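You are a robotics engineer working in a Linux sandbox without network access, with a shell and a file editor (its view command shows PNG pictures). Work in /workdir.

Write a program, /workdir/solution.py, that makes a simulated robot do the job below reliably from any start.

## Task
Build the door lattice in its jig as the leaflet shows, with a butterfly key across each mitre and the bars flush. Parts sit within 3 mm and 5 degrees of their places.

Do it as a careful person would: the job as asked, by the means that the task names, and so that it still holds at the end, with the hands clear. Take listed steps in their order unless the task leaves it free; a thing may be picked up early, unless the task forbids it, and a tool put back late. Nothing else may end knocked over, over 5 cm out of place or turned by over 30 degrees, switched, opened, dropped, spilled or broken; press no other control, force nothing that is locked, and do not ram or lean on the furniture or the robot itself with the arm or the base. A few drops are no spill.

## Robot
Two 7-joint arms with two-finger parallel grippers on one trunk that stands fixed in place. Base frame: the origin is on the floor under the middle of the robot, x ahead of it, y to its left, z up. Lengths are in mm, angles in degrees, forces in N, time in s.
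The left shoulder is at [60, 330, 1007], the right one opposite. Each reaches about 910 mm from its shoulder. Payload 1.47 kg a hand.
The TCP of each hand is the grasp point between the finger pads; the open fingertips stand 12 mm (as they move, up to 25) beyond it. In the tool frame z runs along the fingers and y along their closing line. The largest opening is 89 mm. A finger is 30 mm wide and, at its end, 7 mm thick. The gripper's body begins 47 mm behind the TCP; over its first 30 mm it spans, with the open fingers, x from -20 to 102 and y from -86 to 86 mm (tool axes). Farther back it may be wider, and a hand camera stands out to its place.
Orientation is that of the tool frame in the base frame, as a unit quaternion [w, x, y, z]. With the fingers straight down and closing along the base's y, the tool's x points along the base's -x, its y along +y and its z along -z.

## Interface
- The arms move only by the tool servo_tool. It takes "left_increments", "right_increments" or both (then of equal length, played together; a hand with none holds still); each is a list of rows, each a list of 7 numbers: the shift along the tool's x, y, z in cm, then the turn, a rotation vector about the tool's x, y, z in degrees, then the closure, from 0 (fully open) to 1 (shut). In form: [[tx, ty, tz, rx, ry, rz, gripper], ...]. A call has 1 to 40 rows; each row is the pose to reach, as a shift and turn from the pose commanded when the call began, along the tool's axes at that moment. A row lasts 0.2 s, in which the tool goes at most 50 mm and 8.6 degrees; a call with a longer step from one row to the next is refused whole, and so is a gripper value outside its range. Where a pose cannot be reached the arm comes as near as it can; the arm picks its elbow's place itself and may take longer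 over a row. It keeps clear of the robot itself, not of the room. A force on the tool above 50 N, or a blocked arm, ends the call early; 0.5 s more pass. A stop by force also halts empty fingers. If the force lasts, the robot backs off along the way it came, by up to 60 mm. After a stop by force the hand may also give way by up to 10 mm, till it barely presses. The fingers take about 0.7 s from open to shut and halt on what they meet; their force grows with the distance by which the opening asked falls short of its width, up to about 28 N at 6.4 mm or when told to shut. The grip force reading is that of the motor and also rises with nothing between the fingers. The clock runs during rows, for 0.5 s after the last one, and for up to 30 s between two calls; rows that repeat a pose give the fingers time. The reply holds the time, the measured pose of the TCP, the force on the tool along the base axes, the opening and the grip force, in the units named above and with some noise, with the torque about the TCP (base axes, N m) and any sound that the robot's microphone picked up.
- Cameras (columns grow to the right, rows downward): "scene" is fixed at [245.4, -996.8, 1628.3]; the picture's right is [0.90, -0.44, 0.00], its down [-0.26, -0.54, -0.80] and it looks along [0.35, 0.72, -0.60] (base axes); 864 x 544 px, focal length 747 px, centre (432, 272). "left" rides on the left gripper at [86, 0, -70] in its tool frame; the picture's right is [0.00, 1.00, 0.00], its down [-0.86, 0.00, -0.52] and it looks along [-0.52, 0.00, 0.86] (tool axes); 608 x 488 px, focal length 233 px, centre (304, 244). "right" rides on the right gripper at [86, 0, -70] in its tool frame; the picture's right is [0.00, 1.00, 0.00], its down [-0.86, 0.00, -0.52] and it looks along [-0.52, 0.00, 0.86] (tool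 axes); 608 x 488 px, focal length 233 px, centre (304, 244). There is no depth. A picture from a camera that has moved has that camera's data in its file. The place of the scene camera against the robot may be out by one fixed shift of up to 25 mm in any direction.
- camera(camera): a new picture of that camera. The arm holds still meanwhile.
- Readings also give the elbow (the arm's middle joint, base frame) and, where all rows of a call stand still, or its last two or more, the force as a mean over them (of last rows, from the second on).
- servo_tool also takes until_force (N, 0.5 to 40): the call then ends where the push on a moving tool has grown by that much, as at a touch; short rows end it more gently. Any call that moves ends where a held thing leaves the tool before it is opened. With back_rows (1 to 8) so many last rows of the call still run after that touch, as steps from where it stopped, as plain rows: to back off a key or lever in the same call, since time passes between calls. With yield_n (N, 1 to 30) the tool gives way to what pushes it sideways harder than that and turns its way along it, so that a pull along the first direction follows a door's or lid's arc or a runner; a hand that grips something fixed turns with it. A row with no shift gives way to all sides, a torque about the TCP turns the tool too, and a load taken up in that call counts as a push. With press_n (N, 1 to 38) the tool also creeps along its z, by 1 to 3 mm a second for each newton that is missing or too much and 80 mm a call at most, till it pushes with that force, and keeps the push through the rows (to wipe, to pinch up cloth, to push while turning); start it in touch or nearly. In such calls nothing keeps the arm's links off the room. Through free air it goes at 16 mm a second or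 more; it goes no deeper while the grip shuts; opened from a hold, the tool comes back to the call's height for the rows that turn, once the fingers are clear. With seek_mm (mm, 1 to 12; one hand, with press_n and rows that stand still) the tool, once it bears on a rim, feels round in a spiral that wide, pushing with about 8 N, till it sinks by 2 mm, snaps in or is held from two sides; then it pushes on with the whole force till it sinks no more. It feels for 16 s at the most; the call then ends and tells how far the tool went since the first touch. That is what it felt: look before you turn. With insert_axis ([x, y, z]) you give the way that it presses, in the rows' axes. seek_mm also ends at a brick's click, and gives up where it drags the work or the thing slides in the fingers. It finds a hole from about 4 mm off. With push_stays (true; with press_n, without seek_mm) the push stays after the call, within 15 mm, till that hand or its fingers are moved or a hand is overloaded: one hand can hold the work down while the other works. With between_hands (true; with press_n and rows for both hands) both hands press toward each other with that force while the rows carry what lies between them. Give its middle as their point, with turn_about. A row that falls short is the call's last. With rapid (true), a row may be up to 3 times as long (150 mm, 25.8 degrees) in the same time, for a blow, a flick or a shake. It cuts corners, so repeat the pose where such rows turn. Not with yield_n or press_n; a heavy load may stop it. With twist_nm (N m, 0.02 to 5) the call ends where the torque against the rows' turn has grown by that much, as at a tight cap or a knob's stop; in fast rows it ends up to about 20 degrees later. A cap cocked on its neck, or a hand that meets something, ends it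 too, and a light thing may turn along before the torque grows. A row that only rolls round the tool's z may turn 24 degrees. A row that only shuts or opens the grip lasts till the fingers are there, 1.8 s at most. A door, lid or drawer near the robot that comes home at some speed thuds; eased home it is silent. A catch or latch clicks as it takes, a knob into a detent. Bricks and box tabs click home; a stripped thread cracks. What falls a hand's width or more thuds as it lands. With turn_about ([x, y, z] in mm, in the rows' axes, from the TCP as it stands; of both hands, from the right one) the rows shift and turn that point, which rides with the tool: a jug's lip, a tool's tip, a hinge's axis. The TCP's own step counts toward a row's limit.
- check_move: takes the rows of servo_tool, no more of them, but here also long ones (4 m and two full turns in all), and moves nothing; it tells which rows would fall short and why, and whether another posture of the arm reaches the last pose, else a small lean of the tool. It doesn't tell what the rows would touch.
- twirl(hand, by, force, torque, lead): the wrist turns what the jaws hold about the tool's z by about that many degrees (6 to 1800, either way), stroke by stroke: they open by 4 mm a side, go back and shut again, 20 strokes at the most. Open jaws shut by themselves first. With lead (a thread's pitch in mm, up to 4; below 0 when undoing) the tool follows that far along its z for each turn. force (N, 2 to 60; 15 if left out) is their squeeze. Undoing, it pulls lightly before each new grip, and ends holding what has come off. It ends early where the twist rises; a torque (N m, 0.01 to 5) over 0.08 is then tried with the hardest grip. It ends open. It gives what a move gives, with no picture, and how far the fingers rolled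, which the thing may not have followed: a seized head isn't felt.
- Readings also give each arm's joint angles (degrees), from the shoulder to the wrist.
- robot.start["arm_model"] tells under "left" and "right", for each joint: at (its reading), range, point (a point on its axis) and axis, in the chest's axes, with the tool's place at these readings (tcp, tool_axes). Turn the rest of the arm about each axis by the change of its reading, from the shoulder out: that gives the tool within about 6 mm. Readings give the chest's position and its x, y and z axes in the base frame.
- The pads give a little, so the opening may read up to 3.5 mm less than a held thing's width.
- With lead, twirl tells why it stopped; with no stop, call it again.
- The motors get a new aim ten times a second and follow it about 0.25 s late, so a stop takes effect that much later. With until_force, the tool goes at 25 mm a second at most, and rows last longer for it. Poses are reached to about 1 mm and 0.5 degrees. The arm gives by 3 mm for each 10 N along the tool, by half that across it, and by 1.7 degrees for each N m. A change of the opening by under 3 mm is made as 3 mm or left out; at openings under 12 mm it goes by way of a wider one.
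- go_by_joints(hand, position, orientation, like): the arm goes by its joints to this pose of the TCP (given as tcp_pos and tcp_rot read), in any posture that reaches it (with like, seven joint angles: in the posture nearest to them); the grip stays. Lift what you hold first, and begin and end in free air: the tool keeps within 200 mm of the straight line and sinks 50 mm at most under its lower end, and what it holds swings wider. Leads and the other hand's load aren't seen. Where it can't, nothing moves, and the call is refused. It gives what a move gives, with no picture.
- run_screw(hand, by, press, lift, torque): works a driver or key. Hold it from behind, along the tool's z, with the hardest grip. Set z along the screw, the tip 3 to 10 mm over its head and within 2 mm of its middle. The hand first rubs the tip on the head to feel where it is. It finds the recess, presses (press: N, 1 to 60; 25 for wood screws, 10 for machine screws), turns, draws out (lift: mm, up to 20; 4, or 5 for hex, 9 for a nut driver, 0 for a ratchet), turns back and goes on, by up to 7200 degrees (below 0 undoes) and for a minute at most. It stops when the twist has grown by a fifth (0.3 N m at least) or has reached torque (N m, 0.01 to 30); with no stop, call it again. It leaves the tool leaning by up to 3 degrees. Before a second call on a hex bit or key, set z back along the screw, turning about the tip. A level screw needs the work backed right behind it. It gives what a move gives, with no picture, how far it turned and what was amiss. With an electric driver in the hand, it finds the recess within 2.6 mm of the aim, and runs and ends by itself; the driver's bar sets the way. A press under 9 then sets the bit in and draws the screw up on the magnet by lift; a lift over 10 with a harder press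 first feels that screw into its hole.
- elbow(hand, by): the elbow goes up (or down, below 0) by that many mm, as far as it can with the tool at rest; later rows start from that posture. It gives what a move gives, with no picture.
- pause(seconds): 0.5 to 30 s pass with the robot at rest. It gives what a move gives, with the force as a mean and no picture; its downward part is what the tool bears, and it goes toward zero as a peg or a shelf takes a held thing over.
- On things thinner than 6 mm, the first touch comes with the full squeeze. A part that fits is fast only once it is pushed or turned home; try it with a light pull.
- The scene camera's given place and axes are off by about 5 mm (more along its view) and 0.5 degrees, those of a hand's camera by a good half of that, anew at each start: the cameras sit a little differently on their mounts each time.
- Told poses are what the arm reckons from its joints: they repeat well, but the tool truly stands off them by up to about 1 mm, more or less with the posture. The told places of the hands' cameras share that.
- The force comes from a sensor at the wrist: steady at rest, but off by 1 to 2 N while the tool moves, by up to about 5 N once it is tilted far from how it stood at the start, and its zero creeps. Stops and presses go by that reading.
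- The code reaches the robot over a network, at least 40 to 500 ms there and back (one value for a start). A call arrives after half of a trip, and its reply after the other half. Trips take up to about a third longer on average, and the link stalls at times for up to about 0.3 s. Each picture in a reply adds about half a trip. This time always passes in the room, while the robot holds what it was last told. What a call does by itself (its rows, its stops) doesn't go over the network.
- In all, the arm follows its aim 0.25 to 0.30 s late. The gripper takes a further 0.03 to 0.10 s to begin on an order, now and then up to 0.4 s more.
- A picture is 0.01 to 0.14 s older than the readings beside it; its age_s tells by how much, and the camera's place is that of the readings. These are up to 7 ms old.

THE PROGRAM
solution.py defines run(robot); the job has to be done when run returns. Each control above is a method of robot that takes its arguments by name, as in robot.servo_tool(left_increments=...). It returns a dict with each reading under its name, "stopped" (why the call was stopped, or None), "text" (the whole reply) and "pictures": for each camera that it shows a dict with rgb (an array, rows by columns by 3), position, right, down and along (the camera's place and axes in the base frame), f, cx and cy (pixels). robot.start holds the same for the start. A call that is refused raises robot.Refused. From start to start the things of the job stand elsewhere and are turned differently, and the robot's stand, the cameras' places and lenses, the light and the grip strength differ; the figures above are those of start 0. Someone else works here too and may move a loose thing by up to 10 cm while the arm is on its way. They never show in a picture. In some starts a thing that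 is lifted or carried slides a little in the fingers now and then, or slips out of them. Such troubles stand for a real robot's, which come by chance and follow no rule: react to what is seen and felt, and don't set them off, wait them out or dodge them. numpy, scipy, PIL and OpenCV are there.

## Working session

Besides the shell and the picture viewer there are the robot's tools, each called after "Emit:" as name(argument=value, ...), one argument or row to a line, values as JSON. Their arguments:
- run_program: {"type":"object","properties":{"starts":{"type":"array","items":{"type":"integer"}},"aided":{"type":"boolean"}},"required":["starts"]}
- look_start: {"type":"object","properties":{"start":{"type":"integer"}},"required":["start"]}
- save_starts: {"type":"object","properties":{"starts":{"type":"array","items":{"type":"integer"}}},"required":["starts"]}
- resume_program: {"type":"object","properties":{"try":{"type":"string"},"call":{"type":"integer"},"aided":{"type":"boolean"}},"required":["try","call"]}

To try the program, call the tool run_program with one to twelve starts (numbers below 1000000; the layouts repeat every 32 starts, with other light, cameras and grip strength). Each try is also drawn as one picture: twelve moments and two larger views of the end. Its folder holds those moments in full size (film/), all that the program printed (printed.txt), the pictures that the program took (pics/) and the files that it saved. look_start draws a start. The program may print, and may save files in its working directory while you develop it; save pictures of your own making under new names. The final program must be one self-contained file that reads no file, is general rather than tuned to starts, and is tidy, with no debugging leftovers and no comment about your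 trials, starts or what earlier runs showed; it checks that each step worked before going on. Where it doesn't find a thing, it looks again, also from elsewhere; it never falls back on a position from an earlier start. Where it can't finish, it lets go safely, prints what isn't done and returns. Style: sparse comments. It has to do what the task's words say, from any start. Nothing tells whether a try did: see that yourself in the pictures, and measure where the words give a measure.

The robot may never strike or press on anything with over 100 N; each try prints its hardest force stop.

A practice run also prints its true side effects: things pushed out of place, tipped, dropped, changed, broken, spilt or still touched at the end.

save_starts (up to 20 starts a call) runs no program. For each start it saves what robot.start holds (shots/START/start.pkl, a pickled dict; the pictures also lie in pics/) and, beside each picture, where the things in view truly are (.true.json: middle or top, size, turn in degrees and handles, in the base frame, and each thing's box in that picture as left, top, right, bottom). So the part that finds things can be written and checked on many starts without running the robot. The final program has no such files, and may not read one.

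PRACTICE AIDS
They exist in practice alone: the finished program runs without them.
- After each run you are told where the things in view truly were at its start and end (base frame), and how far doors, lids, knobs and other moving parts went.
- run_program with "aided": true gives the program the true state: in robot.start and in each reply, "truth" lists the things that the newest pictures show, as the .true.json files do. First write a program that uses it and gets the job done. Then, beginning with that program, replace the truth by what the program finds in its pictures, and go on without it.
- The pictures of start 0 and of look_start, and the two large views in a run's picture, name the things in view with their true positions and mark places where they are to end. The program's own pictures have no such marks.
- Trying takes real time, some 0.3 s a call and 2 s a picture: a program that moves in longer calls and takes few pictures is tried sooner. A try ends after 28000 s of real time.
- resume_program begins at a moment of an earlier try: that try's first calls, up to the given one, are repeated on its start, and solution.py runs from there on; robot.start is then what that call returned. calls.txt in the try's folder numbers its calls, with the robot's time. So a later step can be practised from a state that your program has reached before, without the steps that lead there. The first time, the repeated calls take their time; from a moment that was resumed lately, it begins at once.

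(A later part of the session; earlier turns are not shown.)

```bash
cd /workdir && cat src/c_find.py src/d_arm.py
```

```text
# Finding things

def tint(kind, colours, grey):
    """From 0 to 1: how well colours, taken relative to the jig's grey, suit the kind."""
    red, green, blue = np.moveaxis(np.log(colours.clip(1) / grey), -1, 0)

    def ramp(value, low, high):
        return np.clip((value - low) / (high - low), 0, 1)

    if kind in ("jig", "rack"):
        return ramp(red + blue - 2 * green, -0.22, -0.1) * ramp(np.abs(blue - red), 0.2, 0.1) * ramp(green, 0.55, 0.3)
    if kind == "rail":
        return ramp(red - green, 0.14, 0.28)
    glare = ramp(colours[..., 0], 235, 252)
    return ramp(red - blue + 0.13 * glare, 0.08, 0.22) * ramp(red - green, -0.12, 0.0) * ramp(green, -0.35, 0.15)


class TopView:
    """The pictures, laid together on a level plane."""

    def __init__(self, shots, kind, centre, half, height, cell):
        self.cell, self.origin = cell, np.subtract(centre, half)
        xs, ys = (np.arange(c - h, c + h, cell) for c, h in zip(centre, half))
        grid = np.stack([*np.meshgrid(xs, ys, indexing="ij"), np.full((len(xs), len(ys)), height)], -1)
        layers, total = np.zeros((*grid.shape[:2], 3)), np.zeros(grid.shape[:2])
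        for shot in shots:
            pixels = shot.project(grid)
            weight = shot.sees(pixels) * (-unit(grid - shot.eye)[..., 2]) ** 6
            if not weight.any():
                continue
            colours = shot.sample(pixels, cv2.INTER_LINEAR)
            smooth = cv2.GaussianBlur(np.log(colours + 15), (0, 0), 0.9)
            slope = (cv2.Sobel(smooth, -1, 0, 1) + 1j * cv2.Sobel(smooth, -1, 1, 0)) / 8
            doubled = (slope ** 2).sum(2)
            doubled /= np.abs(doubled) + 0.03 ** 2
            layers += weight[..., None] * np.dstack([tint(kind, colours, shot.grey), doubled.real, doubled.imag])
            total += weight
        layers /= total[..., None].clip(1e-9)
        self.tint, self.edges = layers[..., 0].astype(np.float32), layers[..., 1] + 1j * layers[..., 2]

    def at(self, layer, points):
        index = np.rint((points - self.origin) / self.cell).astype(int).clip(0, np.array(layer.shape) - 1)
        return layer[index[..., 0], index[..., 1]]


def footprint(shape, pose, cell, half):
    image = np.zeros((2 * half + 1, 2 * half + 1), np.uint8)
    for corners in apply(pose, shape.corners):
        outline = np.rint((corners[:, 1::-1] / cell + half) * 16).astype(np.int32)
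        cv2.fillConvexPoly(image, cv2.convexHull(outline), 1, shift=4)
    return image


def likely_places(view, shape, lying, taken, most):
    """Places and yaws where a patch of the right tint has the thing's outline."""
    radius = np.linalg.norm(apply(lying, shape.hull)[:, :2], axis=1).max()
    half = int(radius / view.cell) + 4
    free = view.tint.copy()
    for thing in taken:
        outline = (apply(thing.pose, thing.shape.hull)[:, :2] - view.origin)[:, ::-1] / view.cell
        cv2.fillConvexPoly(free, cv2.convexHull(np.rint(outline).astype(np.int32)), 0)
    best, yaws = np.zeros(free.shape), np.zeros(free.shape)
    for yaw in np.arange(-90, 90, 4 if radius > 50 else 15):
        inside = footprint(shape, flat(0, 0, 0, yaw) @ lying, view.cell, half)
        ring = cv2.dilate(inside, np.ones((5, 5))) - inside
        score = cv2.filter2D(free, -1, (inside / inside.sum() - 0.7 * ring / ring.sum()).astype(np.float32),
                             borderType=cv2.BORDER_CONSTANT)
        yaws[score > best] = yaw
        best = np.maximum(best, score)
    cells = np.dstack([*np.indices(best.shape), np.zeros(best.shape)]) * view.cell + (*view.origin, 0)
    size = np.abs(apply(lying, shape.hull)).max(0)[:2]
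    for _ in range(most):
        peak = np.unravel_index(best.argmax(), best.shape)
        if best[peak] < 0.22:
            return
        place = flat(*cells[peak], yaws[peak])
        yield place
        best[(np.abs(apply(inv(place), cells)[..., :2]) < size + 7).all(2)] = 0


def snap_to_edges(shots, kind, place, lying):
    """The pose near this place at which the outline of the top face meets most edges."""
    shape = SHAPES[kind]
    points, tangents = apply(lying, shape.points), shape.tangents @ lying[:3, :3].T
    top = np.flatnonzero((points[:, 2] > points[:, 2].max() - (4 if kind == "key" else 1))
                         & (np.abs(tangents[:, 2]) < 0.5))
    top = top[::1 + len(top) // 300]
    points, doubled = points[top], -(tangents[top, 0] + 1j * tangents[top, 1]) ** 2
    crosswise = np.abs(tangents[top, 0]) < 0.9
    weights = np.where(crosswise, 1 / max(crosswise.sum(), 1), 1 / max((~crosswise).sum(), 1))
    radius = np.linalg.norm(points[:, :2], axis=1).max()
    half = np.abs(points @ place[:3, :3].T).max(0)[:2] + 25
    view = TopView(shots, kind, place[:2, 3], half, place[2, 3] + points[:, 2].mean(), 1.0)
    shifts = np.array(list(itertools.product(range(-12, 13), range(-7, 8), [0]))) @ place[:3, :3].T
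    yaws = np.arange(-5, 5.1, 0.5) if radius > 50 else np.arange(-90, 90, 4.0)
    if kind == "rail" or (radius > 50 and lying[2, 2] < 0.9):
        yaws = np.r_[yaws, yaws + 180]
    options = []
    for yaw in yaws:
        pose = place @ flat(0, 0, 0, yaw)
        edges = view.at(view.edges, (apply(pose, points) + shifts[:, None])[..., :2])
        scores = (edges @ (weights * np.conj(doubled * np.exp(2j * np.radians(yaw_of(pose)))))).real
        options.append((scores.max(), frame(shifts[scores.argmax()]) @ pose @ lying))
    return max(options, key=lambda option: option[0])[1]


def nearest_shots(shots, thing, count):
    points = apply(thing.pose, thing.shape.points[::10])

    def worth(shot):
        return np.mean(shot.sees(shot.project(points)) / np.linalg.norm(points - shot.eye, axis=1) ** 3)

    return sorted(shots, key=worth, reverse=True)[:count]


def find(kinds, count, shots, things, centre, half, level, lying=np.eye(4), tries=6):
    """Up to count things of like kinds, other than those known, that rest at this level."""
    shape, found = SHAPES[kinds[0]], []
    fixture = kinds[0] in ("jig", "rack")
    view = TopView(shots, kinds[0], centre, half, level + apply(lying, shape.hull)[:, 2].max(),
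                   4.0 if fixture else 2.5)
    taken = [t for t in things if fixture or t.kind not in ("jig", "rack")]
    taken = [t for t in taken if apply(t.pose, t.shape.hull)[:, 2].max() > level + 3]
    for place in likely_places(view, shape, lying, taken, count + tries):
        place = raised(place, level)
        near = nearest_shots(shots, Thing(kinds[0], place @ lying), 3)
        options = []
        for kind in kinds:
            pose = snap_to_edges(near, kind, place, lying)
            for shot in near[:2]:
                thing = Thing(kind, pose)
                share = fit_thing(thing, [shot], things + found, (9, 9, 0.3, 0, 0, 9), (4, 3, 2, 1.5))
                # The plain top of an upper bar fits a notched top too, but not the other way round.
                options.append((share + 0.25 * (kind == "lower bar" and share > 0.68), share, thing))
        _, share, thing = max(options, key=lambda option: option[0])
        if share > (0.5 if fixture else 0.62):
            found.append(thing)
            thing.support = np.round([o[1] for o in options], 2)  # DBG
        elif share > 0.4: print('  reject', kinds, place[:3,3], np.round([o[1] for o in options],2))  # DBG
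        if len(found) == count:
            break
    return found


# Arms

class Trouble(Exception):
    """A step that didn't work out and may be tried again."""


class Arm:
    def __init__(self, robot, side):
        self.robot, self.side = robot, side
        self.sign = 1 if side == "left" else -1
        model, chest = robot.start["arm_model"][side], np.array(robot.start["chest position"])
        self.zero, self.limits = np.array(model["at"]), np.array(model["range"])
        self.points, self.axes = np.array(model["point"]) + chest, unit(np.array(model["axis"]))
        self.rest = frame(model["tcp"] + chest, turn_of(np.array(model["tool_axes"]).T))
        self.shoulder = self.points[0]
        self.length = (np.linalg.norm(self.points[3] - self.shoulder)
                       + np.linalg.norm(self.points[4] - self.points[3]))
        wrist = apply(inv(self.rest), self.points[4])
        self.wrist_back, self.wrist_aside = -wrist[2], np.hypot(*wrist[:2])
        self.closure, self.told_mounts, self.mount_error = 0.0, [], np.eye(4)
        self.held, self.grip = None, None
        self.read(robot.start)
        self.aim, self.drift = self.pose, np.eye(4)

    def read(self, reply):
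        w, x, y, z = reply[self.side + "_tcp_rot"]
        self.pose = frame(reply[self.side + "_tcp_pos"], Rotation.from_quat([x, y, z, w]).as_rotvec(degrees=True))
        self.joints = np.array(reply[self.side + "_joint angles"])
        self.opening = reply[self.side + "_width"]
        self.force = np.array(reply[self.side + "_ft_force"])
        return reply["stopped"]

    def forward(self, joints):
        motion, points, axes = np.eye(4), [], []
        for point, axis, angle in zip(self.points, self.axes, joints - self.zero):
            points.append(apply(motion, point))
            axes.append(motion[:3, :3] @ axis)
            link = frame(turn=axis * angle)
            link[:3, 3] = point - link[:3, :3] @ point
            motion = motion @ link
        return motion @ self.rest, np.array(points), np.array(axes)

    def slack(self, poses):
        """How far the arm is from being stretched straight at these tool poses."""
        along = poses[..., :3, 2]
        offset = poses[..., :3, 3] - self.wrist_back * along - self.shoulder
        aside = np.linalg.norm(np.cross(offset, along), axis=-1) - self.wrist_aside
        return self.length - np.hypot((offset * along).sum(-1), aside)

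    def twist(self, poses):
        """The tool's heading, counted from the direction in which the arm reaches."""
        offset = poses[..., :3, 3] - self.wrist_back * poses[..., :3, 2] - self.shoulder
        return wrap(heading_of(poses) - np.degrees(np.arctan2(offset[1], offset[0])))

    def posture(self, pose):
        """Joint angles that reach the pose with the elbow up and the wrist straight, or None."""
        offset = pose[:3, 3] - self.wrist_back * pose[:3, 2] - self.shoulder
        joints = np.array([np.degrees(np.arctan2(offset[1], offset[0])) * self.axes[0, 2], 25, 0, 95, 0, 50,
                           -self.twist(pose) * (self.axes[6] @ self.rest[:3, 2])])
        low, high = self.limits[:, 0] + 6, self.limits[:, 1] - 6
        low[3] = 27
        for count in range(50):
            reached, points, axes = self.forward(joints)
            error = np.r_[(pose - reached)[:3, 3] / 300, np.radians(turn_of(pose @ inv(reached)))]
            if count > 20 and np.abs(error).max() < 3e-4:
                return joints
            slope = np.vstack([np.cross(axes, reached[:3, 3] - points).T / 300, axes.T])
            ease = -np.radians(joints) * (0, 0, 0.5, 0, 0.12, 0, 0) * (count < 20)
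            step = ease + slope.T @ np.linalg.solve(slope @ slope.T + 1e-4 * np.eye(6), error - slope @ ease)
            joints = np.clip(joints + np.degrees(step) * min(1, 0.4 / (np.abs(step).max() + 1e-9)), low, high)
        return None

    def play(self, poses, **options):
        """Follows the poses, one a row; tells why it was stopped, if it was."""
        rows = []
        for pose in poses:
            step = inv(self.aim) @ pose
            rows.append([float(v) for v in (*step[:3, 3] / 10, *turn_of(step), self.closure)])
        stopped = self.read(self.robot.servo_tool(**{self.side + "_increments": rows}, **options))
        distance, angle = apart(self.pose, poses[-1])
        self.aim = self.pose if stopped or distance > 2 or angle > 1 or "press_n" in options else poses[-1]
        return stopped

    def glide(self, *goals, stride=20.0, **options):
        """Goes straight from pose to pose, by stride mm a row."""
        poses = [self.aim]
        for goal in goals:
            distance, angle = apart(poses[-1], goal)
            count = int(np.clip(max(distance / stride, angle / 6) + 1, 1, 38 // len(goals)))
            poses += [between(poses[-1], goal, k / count) for k in range(1, count + 1)]
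        return self.play(poses[1:] + poses[-1:], **options)

    def open_to(self, opening):
        self.closure = float(np.clip(1 - opening / FULL_OPENING, 0, 1))
        self.play([self.aim] * 2)

    def outline(self):
        """Corners of the hand and of what it holds, in the tool frame."""
        corners = corners_of(hand_boxes(self.opening)).reshape(-1, 3)
        return np.vstack([corners, apply(self.grip, self.held.shape.hull)]) if self.held else corners

    def sweep(self, goal):
        """The poses that a move by the joints passes through."""
        joints = self.posture(goal)
        if joints is None:
            raise Trouble("a pose is out of reach")
        return [self.forward(step)[0] for step in np.linspace(self.joints, joints, 11)]

    def swing(self, goal, splits=3):
        """Goes through free air by the joints, in pieces that keep near the straight line."""
        poses = self.sweep(goal)
        lowest = np.array([apply(pose, self.outline())[:, 2].min() for pose in poses])
        sag = (np.linspace(lowest[0], lowest[-1], len(poses)) - lowest).max()
        bulge = poses[5][:3, 3] - (poses[0][:3, 3] + goal[:3, 3]) / 2
        turned = flat(0, 0, 0, wrap(np.diff([heading_of(pose) for pose in poses])).sum() / 2)
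        middle = between(turned @ poses[0], inv(turned) @ goal, 0.5)
        middle[:3, 3] = poses[5][:3, 3] - bulge
        if splits and (sag > 7 or np.linalg.norm(bulge) > 25) and self.posture(middle) is not None:
            self.swing(middle, splits - 1)
            self.swing(goal, splits - 1)
            return
        x, y, z, w = (float(v) for v in Rotation.from_matrix(goal[:3, :3]).as_quat())
        try:
            stopped = self.read(self.robot.go_by_joints(hand=self.side, position=goal[:3, 3].tolist(),
                                                        orientation=[w, x, y, z], like=self.posture(goal).tolist()))
            self.aim = self.pose if stopped else goal
        except self.robot.Refused as e:
            dbg('refused', e, goal[:3, 3])  # DBG
            stopped = self.glide(middle, goal, stride=30)
        if stopped:
            raise Trouble(stopped)

    def shoot(self):
        picture = self.robot.camera(camera=self.side)["pictures"][self.side]
        axes = np.array([picture["right"], picture["down"], picture["along"]]).T
        told = frame(picture["position"], turn_of(axes))
        mount = inv(self.pose) @ told
        self.told_mounts.append(np.r_[mount[:3, 3], turn_of(mount)])
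        mount = frame(*np.median(self.told_mounts, axis=0).reshape(2, 3))
        return Shot(picture, told @ self.mount_error, mount @ self.mount_error, self.opening)
```

```bash
cd /workdir && cat src/e_plan.py src/f_job.py src/z_run.py
```

```text
# Planning

@functools.lru_cache(maxsize=None)
def hand_points(opening):
    """Points along the edges of the hand's boxes, close together near the fingertips."""
    points = []
    for corners, (i, j) in itertools.product(corners_of(hand_boxes(opening)), BOX_EDGES):
        spacing = 2.2 if min(corners[i, 2], corners[j, 2]) > 0 else 4 if corners[j, 2] > 0 else 12
        points += list(np.linspace(corners[i], corners[j], int(np.linalg.norm(corners[j] - corners[i]) / spacing) + 2))
    return np.array(points)


def leaflet_gap(jig, points):
    """Distance of the points from the leaflet, which leans back from the jig's far edge."""
    x, y, z = np.moveaxis(apply(inv(jig.pose), points), -1, 0)
    return np.maximum.reduce([0.5 * z - 0.866 * (x - JIG_HALF - 6), np.abs(y) - 330, z - 275]).min(-1)


def viewpoint(arm, jig, point, distance, twist=0.0, lean=25.0):
    """A tool pose in reach from which the camera sees the point above the fingers."""
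    toward = unit((point - arm.shoulder) * (1, 1, 0))
    heading = np.degrees(np.arctan2(toward[1], toward[0])) + twist
    pose = leaning(point, heading, lean) @ frame(-(CAMERA_PLACE + distance * GAZE))
    while arm.slack(pose) < 30 or leaflet_gap(jig, apply(pose, hand_points(FULL_OPENING))) < 25:
        pose = frame(-10 * toward) @ pose
    return pose


class Relief:
    """Heights of the known things around a point, also grown sideways by several margins."""

    MARGINS, CELL, HALF = (0.5, 1.0, 1.5, 2.5, 4.0, 6.0), 0.5, 170

    def __init__(self, jig, things, centre):
        self.jig, self.origin = jig, np.asarray(centre[:2]) - self.HALF
        size = int(2 * self.HALF / self.CELL)
        self.heights = np.full((size, size), jig.pose[2, 3], np.float32)
        prisms = [corners for thing in things for corners in apply(thing.pose, thing.shape.corners)]
        prisms += list(apply(jig.pose, corners_of([box(-91, 91, -91, 91, 0, JIG_PLATE)])))
        cells = np.indices((size, size)).transpose(1, 2, 0) * self.CELL + self.origin
        for corners in prisms:
            low, high = self.index(corners.min(0) - 1), self.index(corners.max(0) + 1)
            window = np.s_[low[0]:high[0], low[1]:high[1]]
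            sides = ConvexHull(corners[:, :2]).equations
            inside = (cells[window] @ sides[:, :2].T + sides[:, 2] < 0.01).all(2)
            self.heights[window] = np.maximum(self.heights[window], inside * corners[:, 2].max())

    def index(self, points):
        index = np.rint((points[..., :2] - self.origin) / self.CELL).astype(int).clip(0, len(self.heights) - 1)
        return index[..., 0], index[..., 1]

    def grown(self):
        kernels = [cv2.getStructuringElement(cv2.MORPH_ELLIPSE, (int(2 * m / self.CELL) + 1,) * 2) for m in self.MARGINS]
        return np.dstack([cv2.dilate(self.heights, kernel) for kernel in kernels])

    def clearance(self, tool, opening):
        points = apply(tool, hand_points(opening))
        if leaflet_gap(self.jig, points) < 3:
            return 0.0
        points = points[points[:, 2] < self.jig.pose[2, 3] + 60]
        free = (self.grown[self.index(points)] + 0.9 < points[:, 2:]).all(0)
        return max(itertools.compress(self.MARGINS, free), default=0.0)


class Grip:
    """A way to hold a part; the toe lies between the lowest corners of the two pads."""

    def __init__(self, toe, heading, lean, width, spares, cost):
        self.pose = leaning(toe, heading, lean) @ frame((15 * np.sign(lean), 0, -tip_length(width)))
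        self.width, self.openings, self.cost = width, [width + spare for spare in spares], cost
        self.note = (np.round(toe, 1), heading, lean, width)  # DBG


def grips_across(width, top, toe_heights, offsets):
    for (toe, extra), offset, heading, lean in itertools.product(toe_heights, offsets, (0, 180), (10, 20, 30, 40)):
        slope = np.tan(np.radians(lean))
        back = (min((top - toe) / slope, 28) - (top - toe) * slope) / 2 * np.cos(np.radians(heading))
        yield Grip((offset - back, 0, toe), heading, lean, width, (4.6, 8.6, 13),
                   extra + abs(offset) / 30 + abs(lean - 21) / 20)


def rail_grips():
    yield from grips_across(32, 22, ((5, 0), (10, 0.5), (15, 3)), (0, 25, -25, 50, -50))
    for (offset, width), lean in itertools.product(((0, 43.3), (46, 31.3), (-46, 31.3)), (14, 18, 22, 26)):
        toe = (offset, 11.2 + 30 * np.cos(np.radians(lean)), 4.3)
        yield Grip(toe, -90, lean, width, (2.0,), 1 + abs(offset) / 40 + lean / 10)


def bar_grips(notches_up):
    yield from grips_across(8, 18, ((6.8, 0), (11.5, 2)), (0, 46, -46))
    for (offset, width), side, lean in itertools.product(((0, 42.9), (46, 30.9), (-46, 30.9)), (1, -1), (15, 25, 35, 45)):
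        if notches_up:
            yield Grip((offset, -2 * side, 10.3), 90 * side, lean, width, (2.4,), 1 + abs(offset) / 40 + lean / 25)


def key_grips():
    for side, lean in itertools.product((1, -1), (10, 20, 30, 40)):
        for toe, extra in ((5.0, 0), (9.5, 1)):
            yield Grip((0, -7 * side, toe), 90 * side, lean, 27.7, (4.6, 8.6, 13), extra + abs(lean - 16) / 12)
            yield Grip((-14.5 * side, 0, toe), 90 - 90 * side, lean, 15.6, (4.6, 8.6, 13), extra + 2.5 + lean / 30)


GRIPS = {"rail": list(rail_grips()), "key": list(key_grips()),
         "lower bar": list(bar_grips(True)), "upper bar": list(bar_grips(False))}


def strain(arm, tool):
    """How awkward this tool pose is for the arm."""
    slack = min(arm.slack(tool), arm.slack(raised(tool, 50)))
    twist = abs(arm.twist(tool))
    return np.inf if slack < 10 or twist > 150 else 40 / slack + (twist / 110) ** 2 + max(0, slack - 400) / 60


def holds(jig, things, arms, kind, pose, picking):
    """Cost, tool pose and opening for each arm and grip that can hold a part at this pose."""
    relief, options = Relief(jig, things + [Thing(kind, pose)], pose[:3, 3]), {}
    for grip in GRIPS[kind]:
        tool = pose @ grip.pose
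        costs = [strain(arm, tool) for arm in arms]
        if min(costs) < np.inf:
            gap, opening = max((relief.clearance(tool, o), -o) for o in grip.openings[:3 if picking else 1])
            for arm, cost in zip(arms, costs):
                if gap and cost < np.inf:
                    options[arm, grip] = cost + (3 if picking else 0.5) / gap, tool, -opening
    return options


Plan = collections.namedtuple("Plan", "cost part goal arm grip opening")


def best_plan(part, takes, goal, gives):
    """The easiest arm and grip that serve both for taking the part and for putting it at the goal."""
    shared = [(takes[way][0] + gives[way][0] + way[1].cost, *way) for way in takes if way in gives]
    for cost, arm, grip in sorted(shared, key=lambda way: way[0])[:6]:
        if all(arm.posture(side[arm, grip][1]) is not None for side in (takes, gives)):
            return Plan(cost, part, goal, arm, grip, takes[arm, grip][2])
    return None


def lattice_places():
    """Name, kind and pose in the jig of every part, in the order of the leaflet."""
    sides = (("near", -90), ("right", 0), ("far", 90), ("left", 180))
    for name, yaw in sides:
        yield f"{name} rail", "rail", flat(0, 0, JIG_FLOOR, yaw) @ flat(0, -RAIL_OFFSET, 0)
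    for (near, x), (side, y) in itertools.product((("far", 1), ("near", -1)), (("left", 1), ("right", -1))):
        yield f"{near} {side} key", "key", flat(x * RAIL_OFFSET, y * RAIL_OFFSET, FRAME_TOP - 8, -45 * x * y)
    for number, line in enumerate(BAR_LINES, 1):
        yield f"lower bar {number}", "lower bar", flat(-line, 0, FRAME_TOP - 18, 90)
    for number, line in enumerate(BAR_LINES, 1):
        yield f"upper bar {number}", "upper bar", flat(0, -line, FRAME_TOP - 18)


# The job

class Job:
    def __init__(self, robot):
        self.robot = robot
        self.arms = [Arm(robot, side) for side in ("left", "right")]
        self.jig, self.things = None, []

    def spot(self, x, y, z=0.0):
        return apply(self.jig.pose, (x, y, z))

    def others(self, part):
        return [thing for thing in self.things if thing is not part]

    def loose(self, kind):
        return [thing for thing in self.things if thing.kind == kind and not thing.settled]

    # Moving about

    def park(self, arm):
        goal = leaning((400, 520 * arm.sign, BENCH_HEIGHT + 260), 0, 10)
        if apart(arm.pose, goal)[0] > 20:
            self.rise(arm)
            self.cross(arm, goal)

    def aloft(self, pose):
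        return raised(pose, max(0, self.jig.pose[2, 3] + TRAVEL_HEIGHT - pose[2, 3]))

    def rise(self, arm):
        if apart(arm.aim, self.aloft(arm.aim))[0] > 3:
            arm.glide(self.aloft(arm.aim), stride=12)

    def cross(self, arm, goal):
        """Goes over the bench, by way of the front if the leaflet is in the way."""
        if min(leaflet_gap(self.jig, apply(pose, arm.outline())) for pose in arm.sweep(goal)[1:-1]) < 20:
            for pose in (arm.aim, goal):
                back = self.spot(-30, 0)[0] - pose[0, 3]
                if back < -5:
                    arm.swing(frame((back, 0, 0)) @ pose)
        arm.swing(goal)

    def travel(self, arm, goal):
        for other in self.arms:
            if other is not arm:
                self.park(other)
        self.rise(arm)
        self.cross(arm, self.aloft(goal))
        if apart(arm.aim, goal)[0] > 1 and arm.glide(goal, stride=5, until_force=8):
            raise Trouble("the hand met something")

    # Looking

    def find_jig(self):
        for x, y, height in ((440, 200, 300), (400, 170, 340), (470, 260, 320)):
            shots = []
            for arm in self.arms:
                arm.swing(leaning((x, y * arm.sign, BENCH_HEIGHT + height), 0, 36), 0)
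                shots.append(arm.shoot())
            for shot in shots:
                for jig in find(["jig"], 1, [shot], [], (650, 0), (350, 500), BENCH_HEIGHT):
                    self.jig = Thing("jig", flat(*jig.pose[:3, 3], (yaw_of(jig.pose) + 45) % 90 - 45), True)
                    self.things.append(self.jig)
                    return
        raise Trouble("the jig wasn't found")

    def calibrate(self, arm):
        shots = []
        for distance in (260, 300, 230):
            for twist, lean in ((0, 22), (50, 35), (115, 5), (0, 52), (-50, 35), (-115, 5), (0, -8)):
                pose = viewpoint(arm, self.jig, self.spot(-20, 0), distance, twist, lean)
                if arm.posture(pose) is not None:
                    self.travel(arm, pose)
                    shots.append(arm.shoot())
            error = fit_mount(shots, self.jig)
            if error is not None:
                arm.mount_error = error
                return
        raise Trouble("the jig can't be seen well enough")

    def tour(self, arm, distance=230):
        shots = []
        for x, y, lean in ((-150, 90, 18), (-150, 270, 18), (-150, 450, 18), (110, 460, 36), (90, 280, 33), (50, 90, 25)):
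            self.travel(arm, viewpoint(arm, self.jig, self.spot(x, y * arm.sign), distance, lean=lean))
            shots.append(arm.shoot())
        return shots

    def survey(self):
        self.find_jig()
        shots = []
        for arm in self.arms[::-1]:
            self.calibrate(arm)
            shots += self.tour(arm)
        level, T = self.jig.pose[2, 3], self.things
        bench = self.spot(60, 0)[:2], (305, 600), level
        T += find(["rack"], 1, shots, T, *bench)
        T[1].settled = True
        T += find(["rail"], 4, shots, T, *bench)
        T += find(["lower bar", "upper bar"], 8, shots, T, T[1].pose[:2, 3], (115, 130), level + 5, tries=0)
        if len(T) < 14:
            T += find(["lower bar", "upper bar"], 14 - len(T), shots, T, *bench)
        T += find(["key"], 4, shots, T, *bench)

    def look(self, arm):
        """A picture placed by the settled things, and the shift from true poses to the arm's own."""
        shot = arm.shoot()
        told = shot.tool
        if arm.held:
            arm.held.pose = told @ arm.grip
        fit_camera(shot, self.things)
        arm.drift = told @ inv(shot.tool)
        return shot

    def check_held(self, arm):
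        shot, part = self.look(arm), arm.held
        part.pose = shot.tool @ arm.grip
        share = fit_thing(part, [shot], self.things, (2, 2, 0.02, 0.02, 0.01, 1))
        grip = inv(shot.tool) @ part.pose
        dbg('held', round(share, 2), 'slip', six(inv(arm.grip) @ grip), 'drift', six(inv(shot.tool) @ arm.drift @ shot.tool), 'w', arm.opening, shot=shot, things=self.things)  # DBG
        arm.grip = grip
        if arm.opening < 4: raise Trouble('lost')
        return share

    # Handling

    def choose(self, kind, goal):
        goals = [goal] + [goal @ flat(0, 0, 0, 180)] * (kind != "rail")
        gives = [holds(self.jig, self.things, self.arms, kind, pose, False) for pose in goals]
        plans = []
        for part in self.loose(kind):
            takes = holds(self.jig, self.others(part), self.arms, kind, part.pose, True)
            plans += [best_plan(part, takes, *option) for option in zip(goals, gives)]
        return min(filter(None, plans), key=lambda plan: plan.cost, default=None)

    def take(self, plan):
        arm, part = plan.arm, plan.part
        self.travel(arm, self.aloft(part.pose @ plan.grip.pose))
        arm.open_to(max(plan.opening, 45))
        for height in (24, 0):
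            shot = self.look(arm); before = part.pose
            share = fit_thing(part, [shot], self.things, (5, 5, 0.3, 0, 0, 5))
            dbg('seen', round(share, 2), six(inv(before) @ part.pose), 'drift', six(inv(shot.tool) @ arm.drift @ shot.tool), shot=shot, things=self.things)  # DBG
            arm.closure = 1 - plan.opening / FULL_OPENING
            goal = arm.drift @ raised(part.pose, height) @ plan.grip.pose
            stopped = arm.glide(goal, stride=4, until_force=4)
            dbg('down', stopped, six(inv(goal) @ arm.pose), arm.opening, arm.force)  # DBG
        arm.open_to(0)
        dbg('shut', arm.opening, arm.force, six(inv(goal) @ arm.pose))  # DBG
        arm.held, arm.grip = part, inv(plan.grip.pose)
        self.rise(arm)
        self.check_held(arm)

    def put(self, plan):
        arm, part = plan.arm, plan.part
        entry = {"rail": 22, "key": 8}.get(part.kind, 18)

        def tool(height):
            return arm.drift @ raised(plan.goal, height) @ inv(arm.grip)

        self.travel(arm, tool(entry + 14))
        self.check_held(arm)
        for k in range(8):
            arm.glide(tool(entry + 3), stride=4)
            self.check_held(arm)
            dbg('  error', six(inv(plan.goal) @ part.pose))  # DBG
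            stopped = arm.glide(tool(-2.5), stride=2, until_force=5)
            err = six(inv(plan.goal) @ inv(arm.drift) @ arm.pose @ arm.grip)
            dbg('  insert', bool(stopped), err, arm.force, arm.joints.round(), (arm.posture(arm.pose) if arm.posture(arm.pose) is not None else np.zeros(1)).round())  # DBG
            if err[2] < 4:
                break
        self.check_held(arm)
        dbg('  error', six(inv(plan.goal) @ part.pose))  # DBG
        arm.open_to(plan.grip.openings[0])
        dbg('  open', arm.opening, arm.force)  # DBG
        arm.held = None
        self.rise(arm)
        arm.open_to(70)
        shot = self.look(arm)
        part.pose = plan.goal
        share = fit_thing(part, [shot], self.things, (3, 3, 3, 1, 1, 3))
        dbg('PLACED', round(share, 2), six(inv(plan.goal) @ part.pose), shot=shot, things=self.things)  # DBG
        part.pose = plan.goal
        fit_thing(part, [shot], self.things, (0.3, 0.3, 0, 0, 0, 0.3))
        part.settled = True

    def build(self):
        for name, kind, place in lattice_places():
            plan = self.choose(kind, self.jig.pose @ place)
            if plan is None:
                print(name, 'no plan')
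                continue
            dbg('==', name, plan.arm.side, plan.grip.note, plan.opening, round(plan.cost, 1))  # DBG
            try:
                self.take(plan)
                self.put(plan)
            except Trouble as e:
                dbg('TROUBLE', e, plan.arm.opening)
                plan.arm.held = None; plan.arm.open_to(89)
                self.travel(plan.arm, viewpoint(plan.arm, self.jig, plan.arm.pose[:3, 3] * (1, 1, 0) + (0, 0, 750), 200))
                dbg('lost', shot=self.look(plan.arm), things=self.things)
                self.things.remove(plan.part)
                return


import pickle, time, traceback
np.set_printoptions(precision=2,suppress=True,linewidth=190)
def six(T): return np.r_[T[:3,3],turn_of(T)].round(2)
def pack(s): return dict(rgb=cv2.imencode('.png',s.image.astype(np.uint8))[1],f=s.focal,cx=s.centre[0]+.5,cy=s.centre[1]+.5),s.camera,s.mount,s.opening
class Counted:
    n=0; clock=0
    def __init__(s,r): s.r=r; s.start=r.start; s.Refused=r.Refused
    def __getattr__(s,k):
        f=getattr(s.r,k)
        def g(**kw):
            Counted.n+=1; o=f(**kw); Counted.clock=o.get('clock',Counted.clock)
            st=o.get('stopped')
            if st and 'as much as was asked' not in st: print(Counted.n,'STOP',st)
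            for key in o:
                if 'sound' in key or 'heard' in key: print(Counted.n,'SOUND',key,o[key])
            extra=[l for l in o['text'].splitlines() if l and not l.startswith(('clock','left_','right_','chest','stopped','picture')) and 'allow a turn' not in l]
            if extra and k!='camera': print(Counted.n,'TEXT',extra)
            return o
        return g
import builtins
def print(*a):
    with open('log.txt','a') as f: builtins.print(*a,file=f)
def dbg(*a,shot=None,things=None):
    print(Counted.n,*a)
    if shot is not None: pickle.dump((pack(shot),[(t.kind,t.pose,t.settled) for t in things]),open(f's{Counted.n:04d}.pkl','wb'))
def run(robot):
    job=Job(Counted(robot)); job.survey(); print(len(job.things))
    try: job.build()
    except Exception: print(traceback.format_exc())
```

```bash
cd /workdir && cat off.py par.sh t1.py t3.py mont.py; ls runs | tail -40; ls runs/016_start0 | head -30
```

```text
import glob,pickle,time,sys
exec(''.join(open(f).read() for f in sorted(glob.glob('src/[a-y]_*.py'))))
from mont import mont
np.set_printoptions(precision=2,suppress=True,linewidth=170)
def survey_data(n):
    D=pickle.load(open(sorted(glob.glob(f'runs/*_start{n}/survey.pkl'))[0],'rb')); S=[]
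    for side,p,pose,w in D:
        told=frame(p['position'],turn_of(np.array([p['right'],p['down'],p['along']]).T)); s=Shot(p,told,inv(pose)@told,w); s.side=side; S.append(s)
    return S
def draw(shot,things,sc=2,gam=.8):
    im=cv2.resize((255*(shot.image[...,::-1].clip(0,255)/255.)**gam).astype(np.uint8),None,fx=sc,fy=sc,interpolation=cv2.INTER_CUBIC)
    for t in things:
        P=apply(t.pose,t.shape.points); i=shot.in_sight(P,t,things)
        for u in ((shot.project(P[i])+.5)*sc).astype(int): im[u[1],u[0]]=(0,255,255) if t.settled else (255,0,255)
    return im
JIGS={0:(722,79),1:(671,28),2:(622,129),3:(670,29),4:(720,29),5:(621,-21),6:(720,-72),7:(671,-21),8:(671,30),9:(621,79),10:(671,79),11:(621,-22),12:(620,29),13:(672,78),14:(671,-72),15:(570.5,-20.4),16:(721,28),17:(670,128),18:(722,27),19:(672,-20),20:(720,78),21:(671,-21),22:(672,77),23:(670,78),24:(721,-22),25:(622,80),26:(722,-20),27:(621,28),28:(720,78),29:(721,129),30:(720,30),31:(622,77)}
import json,os
def tour_data(n):
    J,D=pickle.load(open(sorted(glob.glob(f'runs/*_start{n}/tour.pkl'))[0],'rb'))
    return Thing('jig',J,True),[Shot(*d) for d in D]
NOM=np.eye(4); NOM[:3,:3]=np.array([[0,1,0],[-.8568,0,-.5157],[-.5157,0,.8568]]).T; NOM[:3,3]=(86,0,-70)
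def pic(f,opening=89):
    j=json.load(open(f[:-3]+'json')); j['rgb']=cv2.imread(f)[...,::-1]
    return Shot(j,frame(j['position'],turn_of(np.array([j['right'],j['down'],j['along']]).T)),NOM,opening)
def calib_data(n,side):
    d=os.path.dirname(sorted(glob.glob(f'runs/*_start{n}/tour.pkl'))[0])
    return [pic(f) for f in sorted(glob.glob(f'{d}/pics/*_{side}.png'))[2:-6]]
class FakeRobot:
    start=pickle.load(open('shots/0/start.pkl','rb'))
def scene_data(n): return [Thing(k,p) for k,p in pickle.load(open(f'tmp/scene{n}.pkl','rb'))]
def load(f):
    (p,cam,m,o),T=pickle.load(open(f,'rb')); p['rgb']=cv2.imdecode(p['rgb'],1)
    return Shot(p,cam,m,o),[Thing(*t) for t in T]
def six(T): return np.r_[T[:3,3],turn_of(T)].round(2)
export OMP_NUM_THREADS=1; (python $1 $(seq 0 15) > tmp/a.txt 2>&1 &  python $1 $(seq 16 31) > tmp/b.txt 2>&1; wait); cat tmp/a.txt tmp/b.txt
from off import *
BARS=['lower bar','upper bar']
def scene(n):
    jig,S=tour_data(n); t=time.time(); J=jig.pose[:2,3]; z=jig.pose[2,3]; jig.support=1
    T=[jig]
    T+=find(['rack'],1,S,T,J+(0,-300),(300,300),z)
    T+=find(['rail'],4,S,T,J+(60,0),(305,600),z)
    T+=find(BARS,8,S,T,T[1].pose[:2,3],(115,130),z+5,tries=0)
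    if len(T)<14: T+=find(BARS,14-len(T),S,T,J+(60,0),(305,600),z)
    T+=find(['key'],4,S,T,J+(60,0),(305,600),z)
    return S,T,time.time()-t
if __name__=='__main__':
  for n in map(int,sys.argv[1:]):
    S,T,t=scene(n); pickle.dump([(t.kind,t.pose) for t in T],open(f'tmp/scene{n}.pkl','wb'))
    print(n,f'{t:.1f}s',len(T),' '.join(j.kind[:3]+'/'.join(str(int(100*v)) for v in j.support.reshape(-1,2).max(1)) for j in T[1:]))
from off import *
arms=[Arm(FakeRobot,s) for s in ('left','right')]
for n in map(int,sys.argv[1:]):
    T=scene_data(n); jig=T[0]; t=time.time(); out=[]
    for name,kind,pl in lattice_places():
        goal=jig.pose@pl; plans=[]
        goals=[goal]+[goal@flat(0,0,0,180)]*(kind!='rail')
        gives=[holds(jig,T,arms,kind,g,False) for g in goals]
        parts=[p for p in T if p.kind==kind and not p.settled]; nt=0
        for p in parts:
            takes=holds(jig,[o for o in T if o is not p],arms,kind,p.pose,True); nt+=bool(takes)
            plans+=[best_plan(p,takes,g,gv) for g,gv in zip(goals,gives)]
        plans=[p for p in plans if p]
        if not plans:
            out.append(f'[{name}: NONE parts{len(parts)} takes{nt} gives{sum(map(len,gives))}]')
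            if parts: parts[0].pose=goal; parts[0].settled=True
            continue
        b=min(plans,key=lambda p:p.cost); b.part.pose=b.goal; b.part.settled=True
        out.append(f'{b.arm.side[0].upper()}{b.grip.width:.0f}/{b.grip.note[2]}:{b.cost:.0f}')
    print(n,jig.pose[:2,3].round(),' '.join(out),f'{time.time()-t:.0f}s',flush=True)
import sys, cv2, numpy as np
def mont(files, out, cols, scale=1.0):
    ims=[cv2.imread(f) if isinstance(f,str) else f for f in files]
    ims=[cv2.resize(i,None,fx=scale,fy=scale,interpolation=cv2.INTER_AREA if scale<1 else cv2.INTER_CUBIC) for i in ims]
    h=max(i.shape[0] for i in ims); w=max(i.shape[1] for i in ims)
    rows=(len(ims)+cols-1)//cols
    M=np.zeros((rows*h,cols*w,3),np.uint8)
    for k,i in enumerate(ims):
        M[(k//cols)*h:(k//cols)*h+i.shape[0],(k%cols)*w:(k%cols)*w+i.shape[1]]=i
    cv2.imwrite(out,M)
012_start4
012_start5
012_start6
012_start7
012_start8
012_start9
013_start11
013_start12
013_start13
013_start14
013_start16
013_start17
013_start18
013_start19
013_start20
013_start21
014_start22
014_start23
014_start24
014_start25
014_start26
014_start27
014_start28
014_start29
014_start30
014_start31
015_start12
015_start4
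016_start0
016_start10
016_start11
016_start13
016_start14
016_start15
016_start2
016_start3
016_start5
016_start7
016_start8
016_start9
calls.txt
film
film.png
log.txt
pics
printed.txt
s0086.pkl
s0088.pkl
s0092.pkl
s0096.pkl
s0098.pkl
s0101.pkl
s0103.pkl
s0107.pkl
s0111.pkl
s0113.pkl
s0117.pkl
s0122.pkl
solution.py
```

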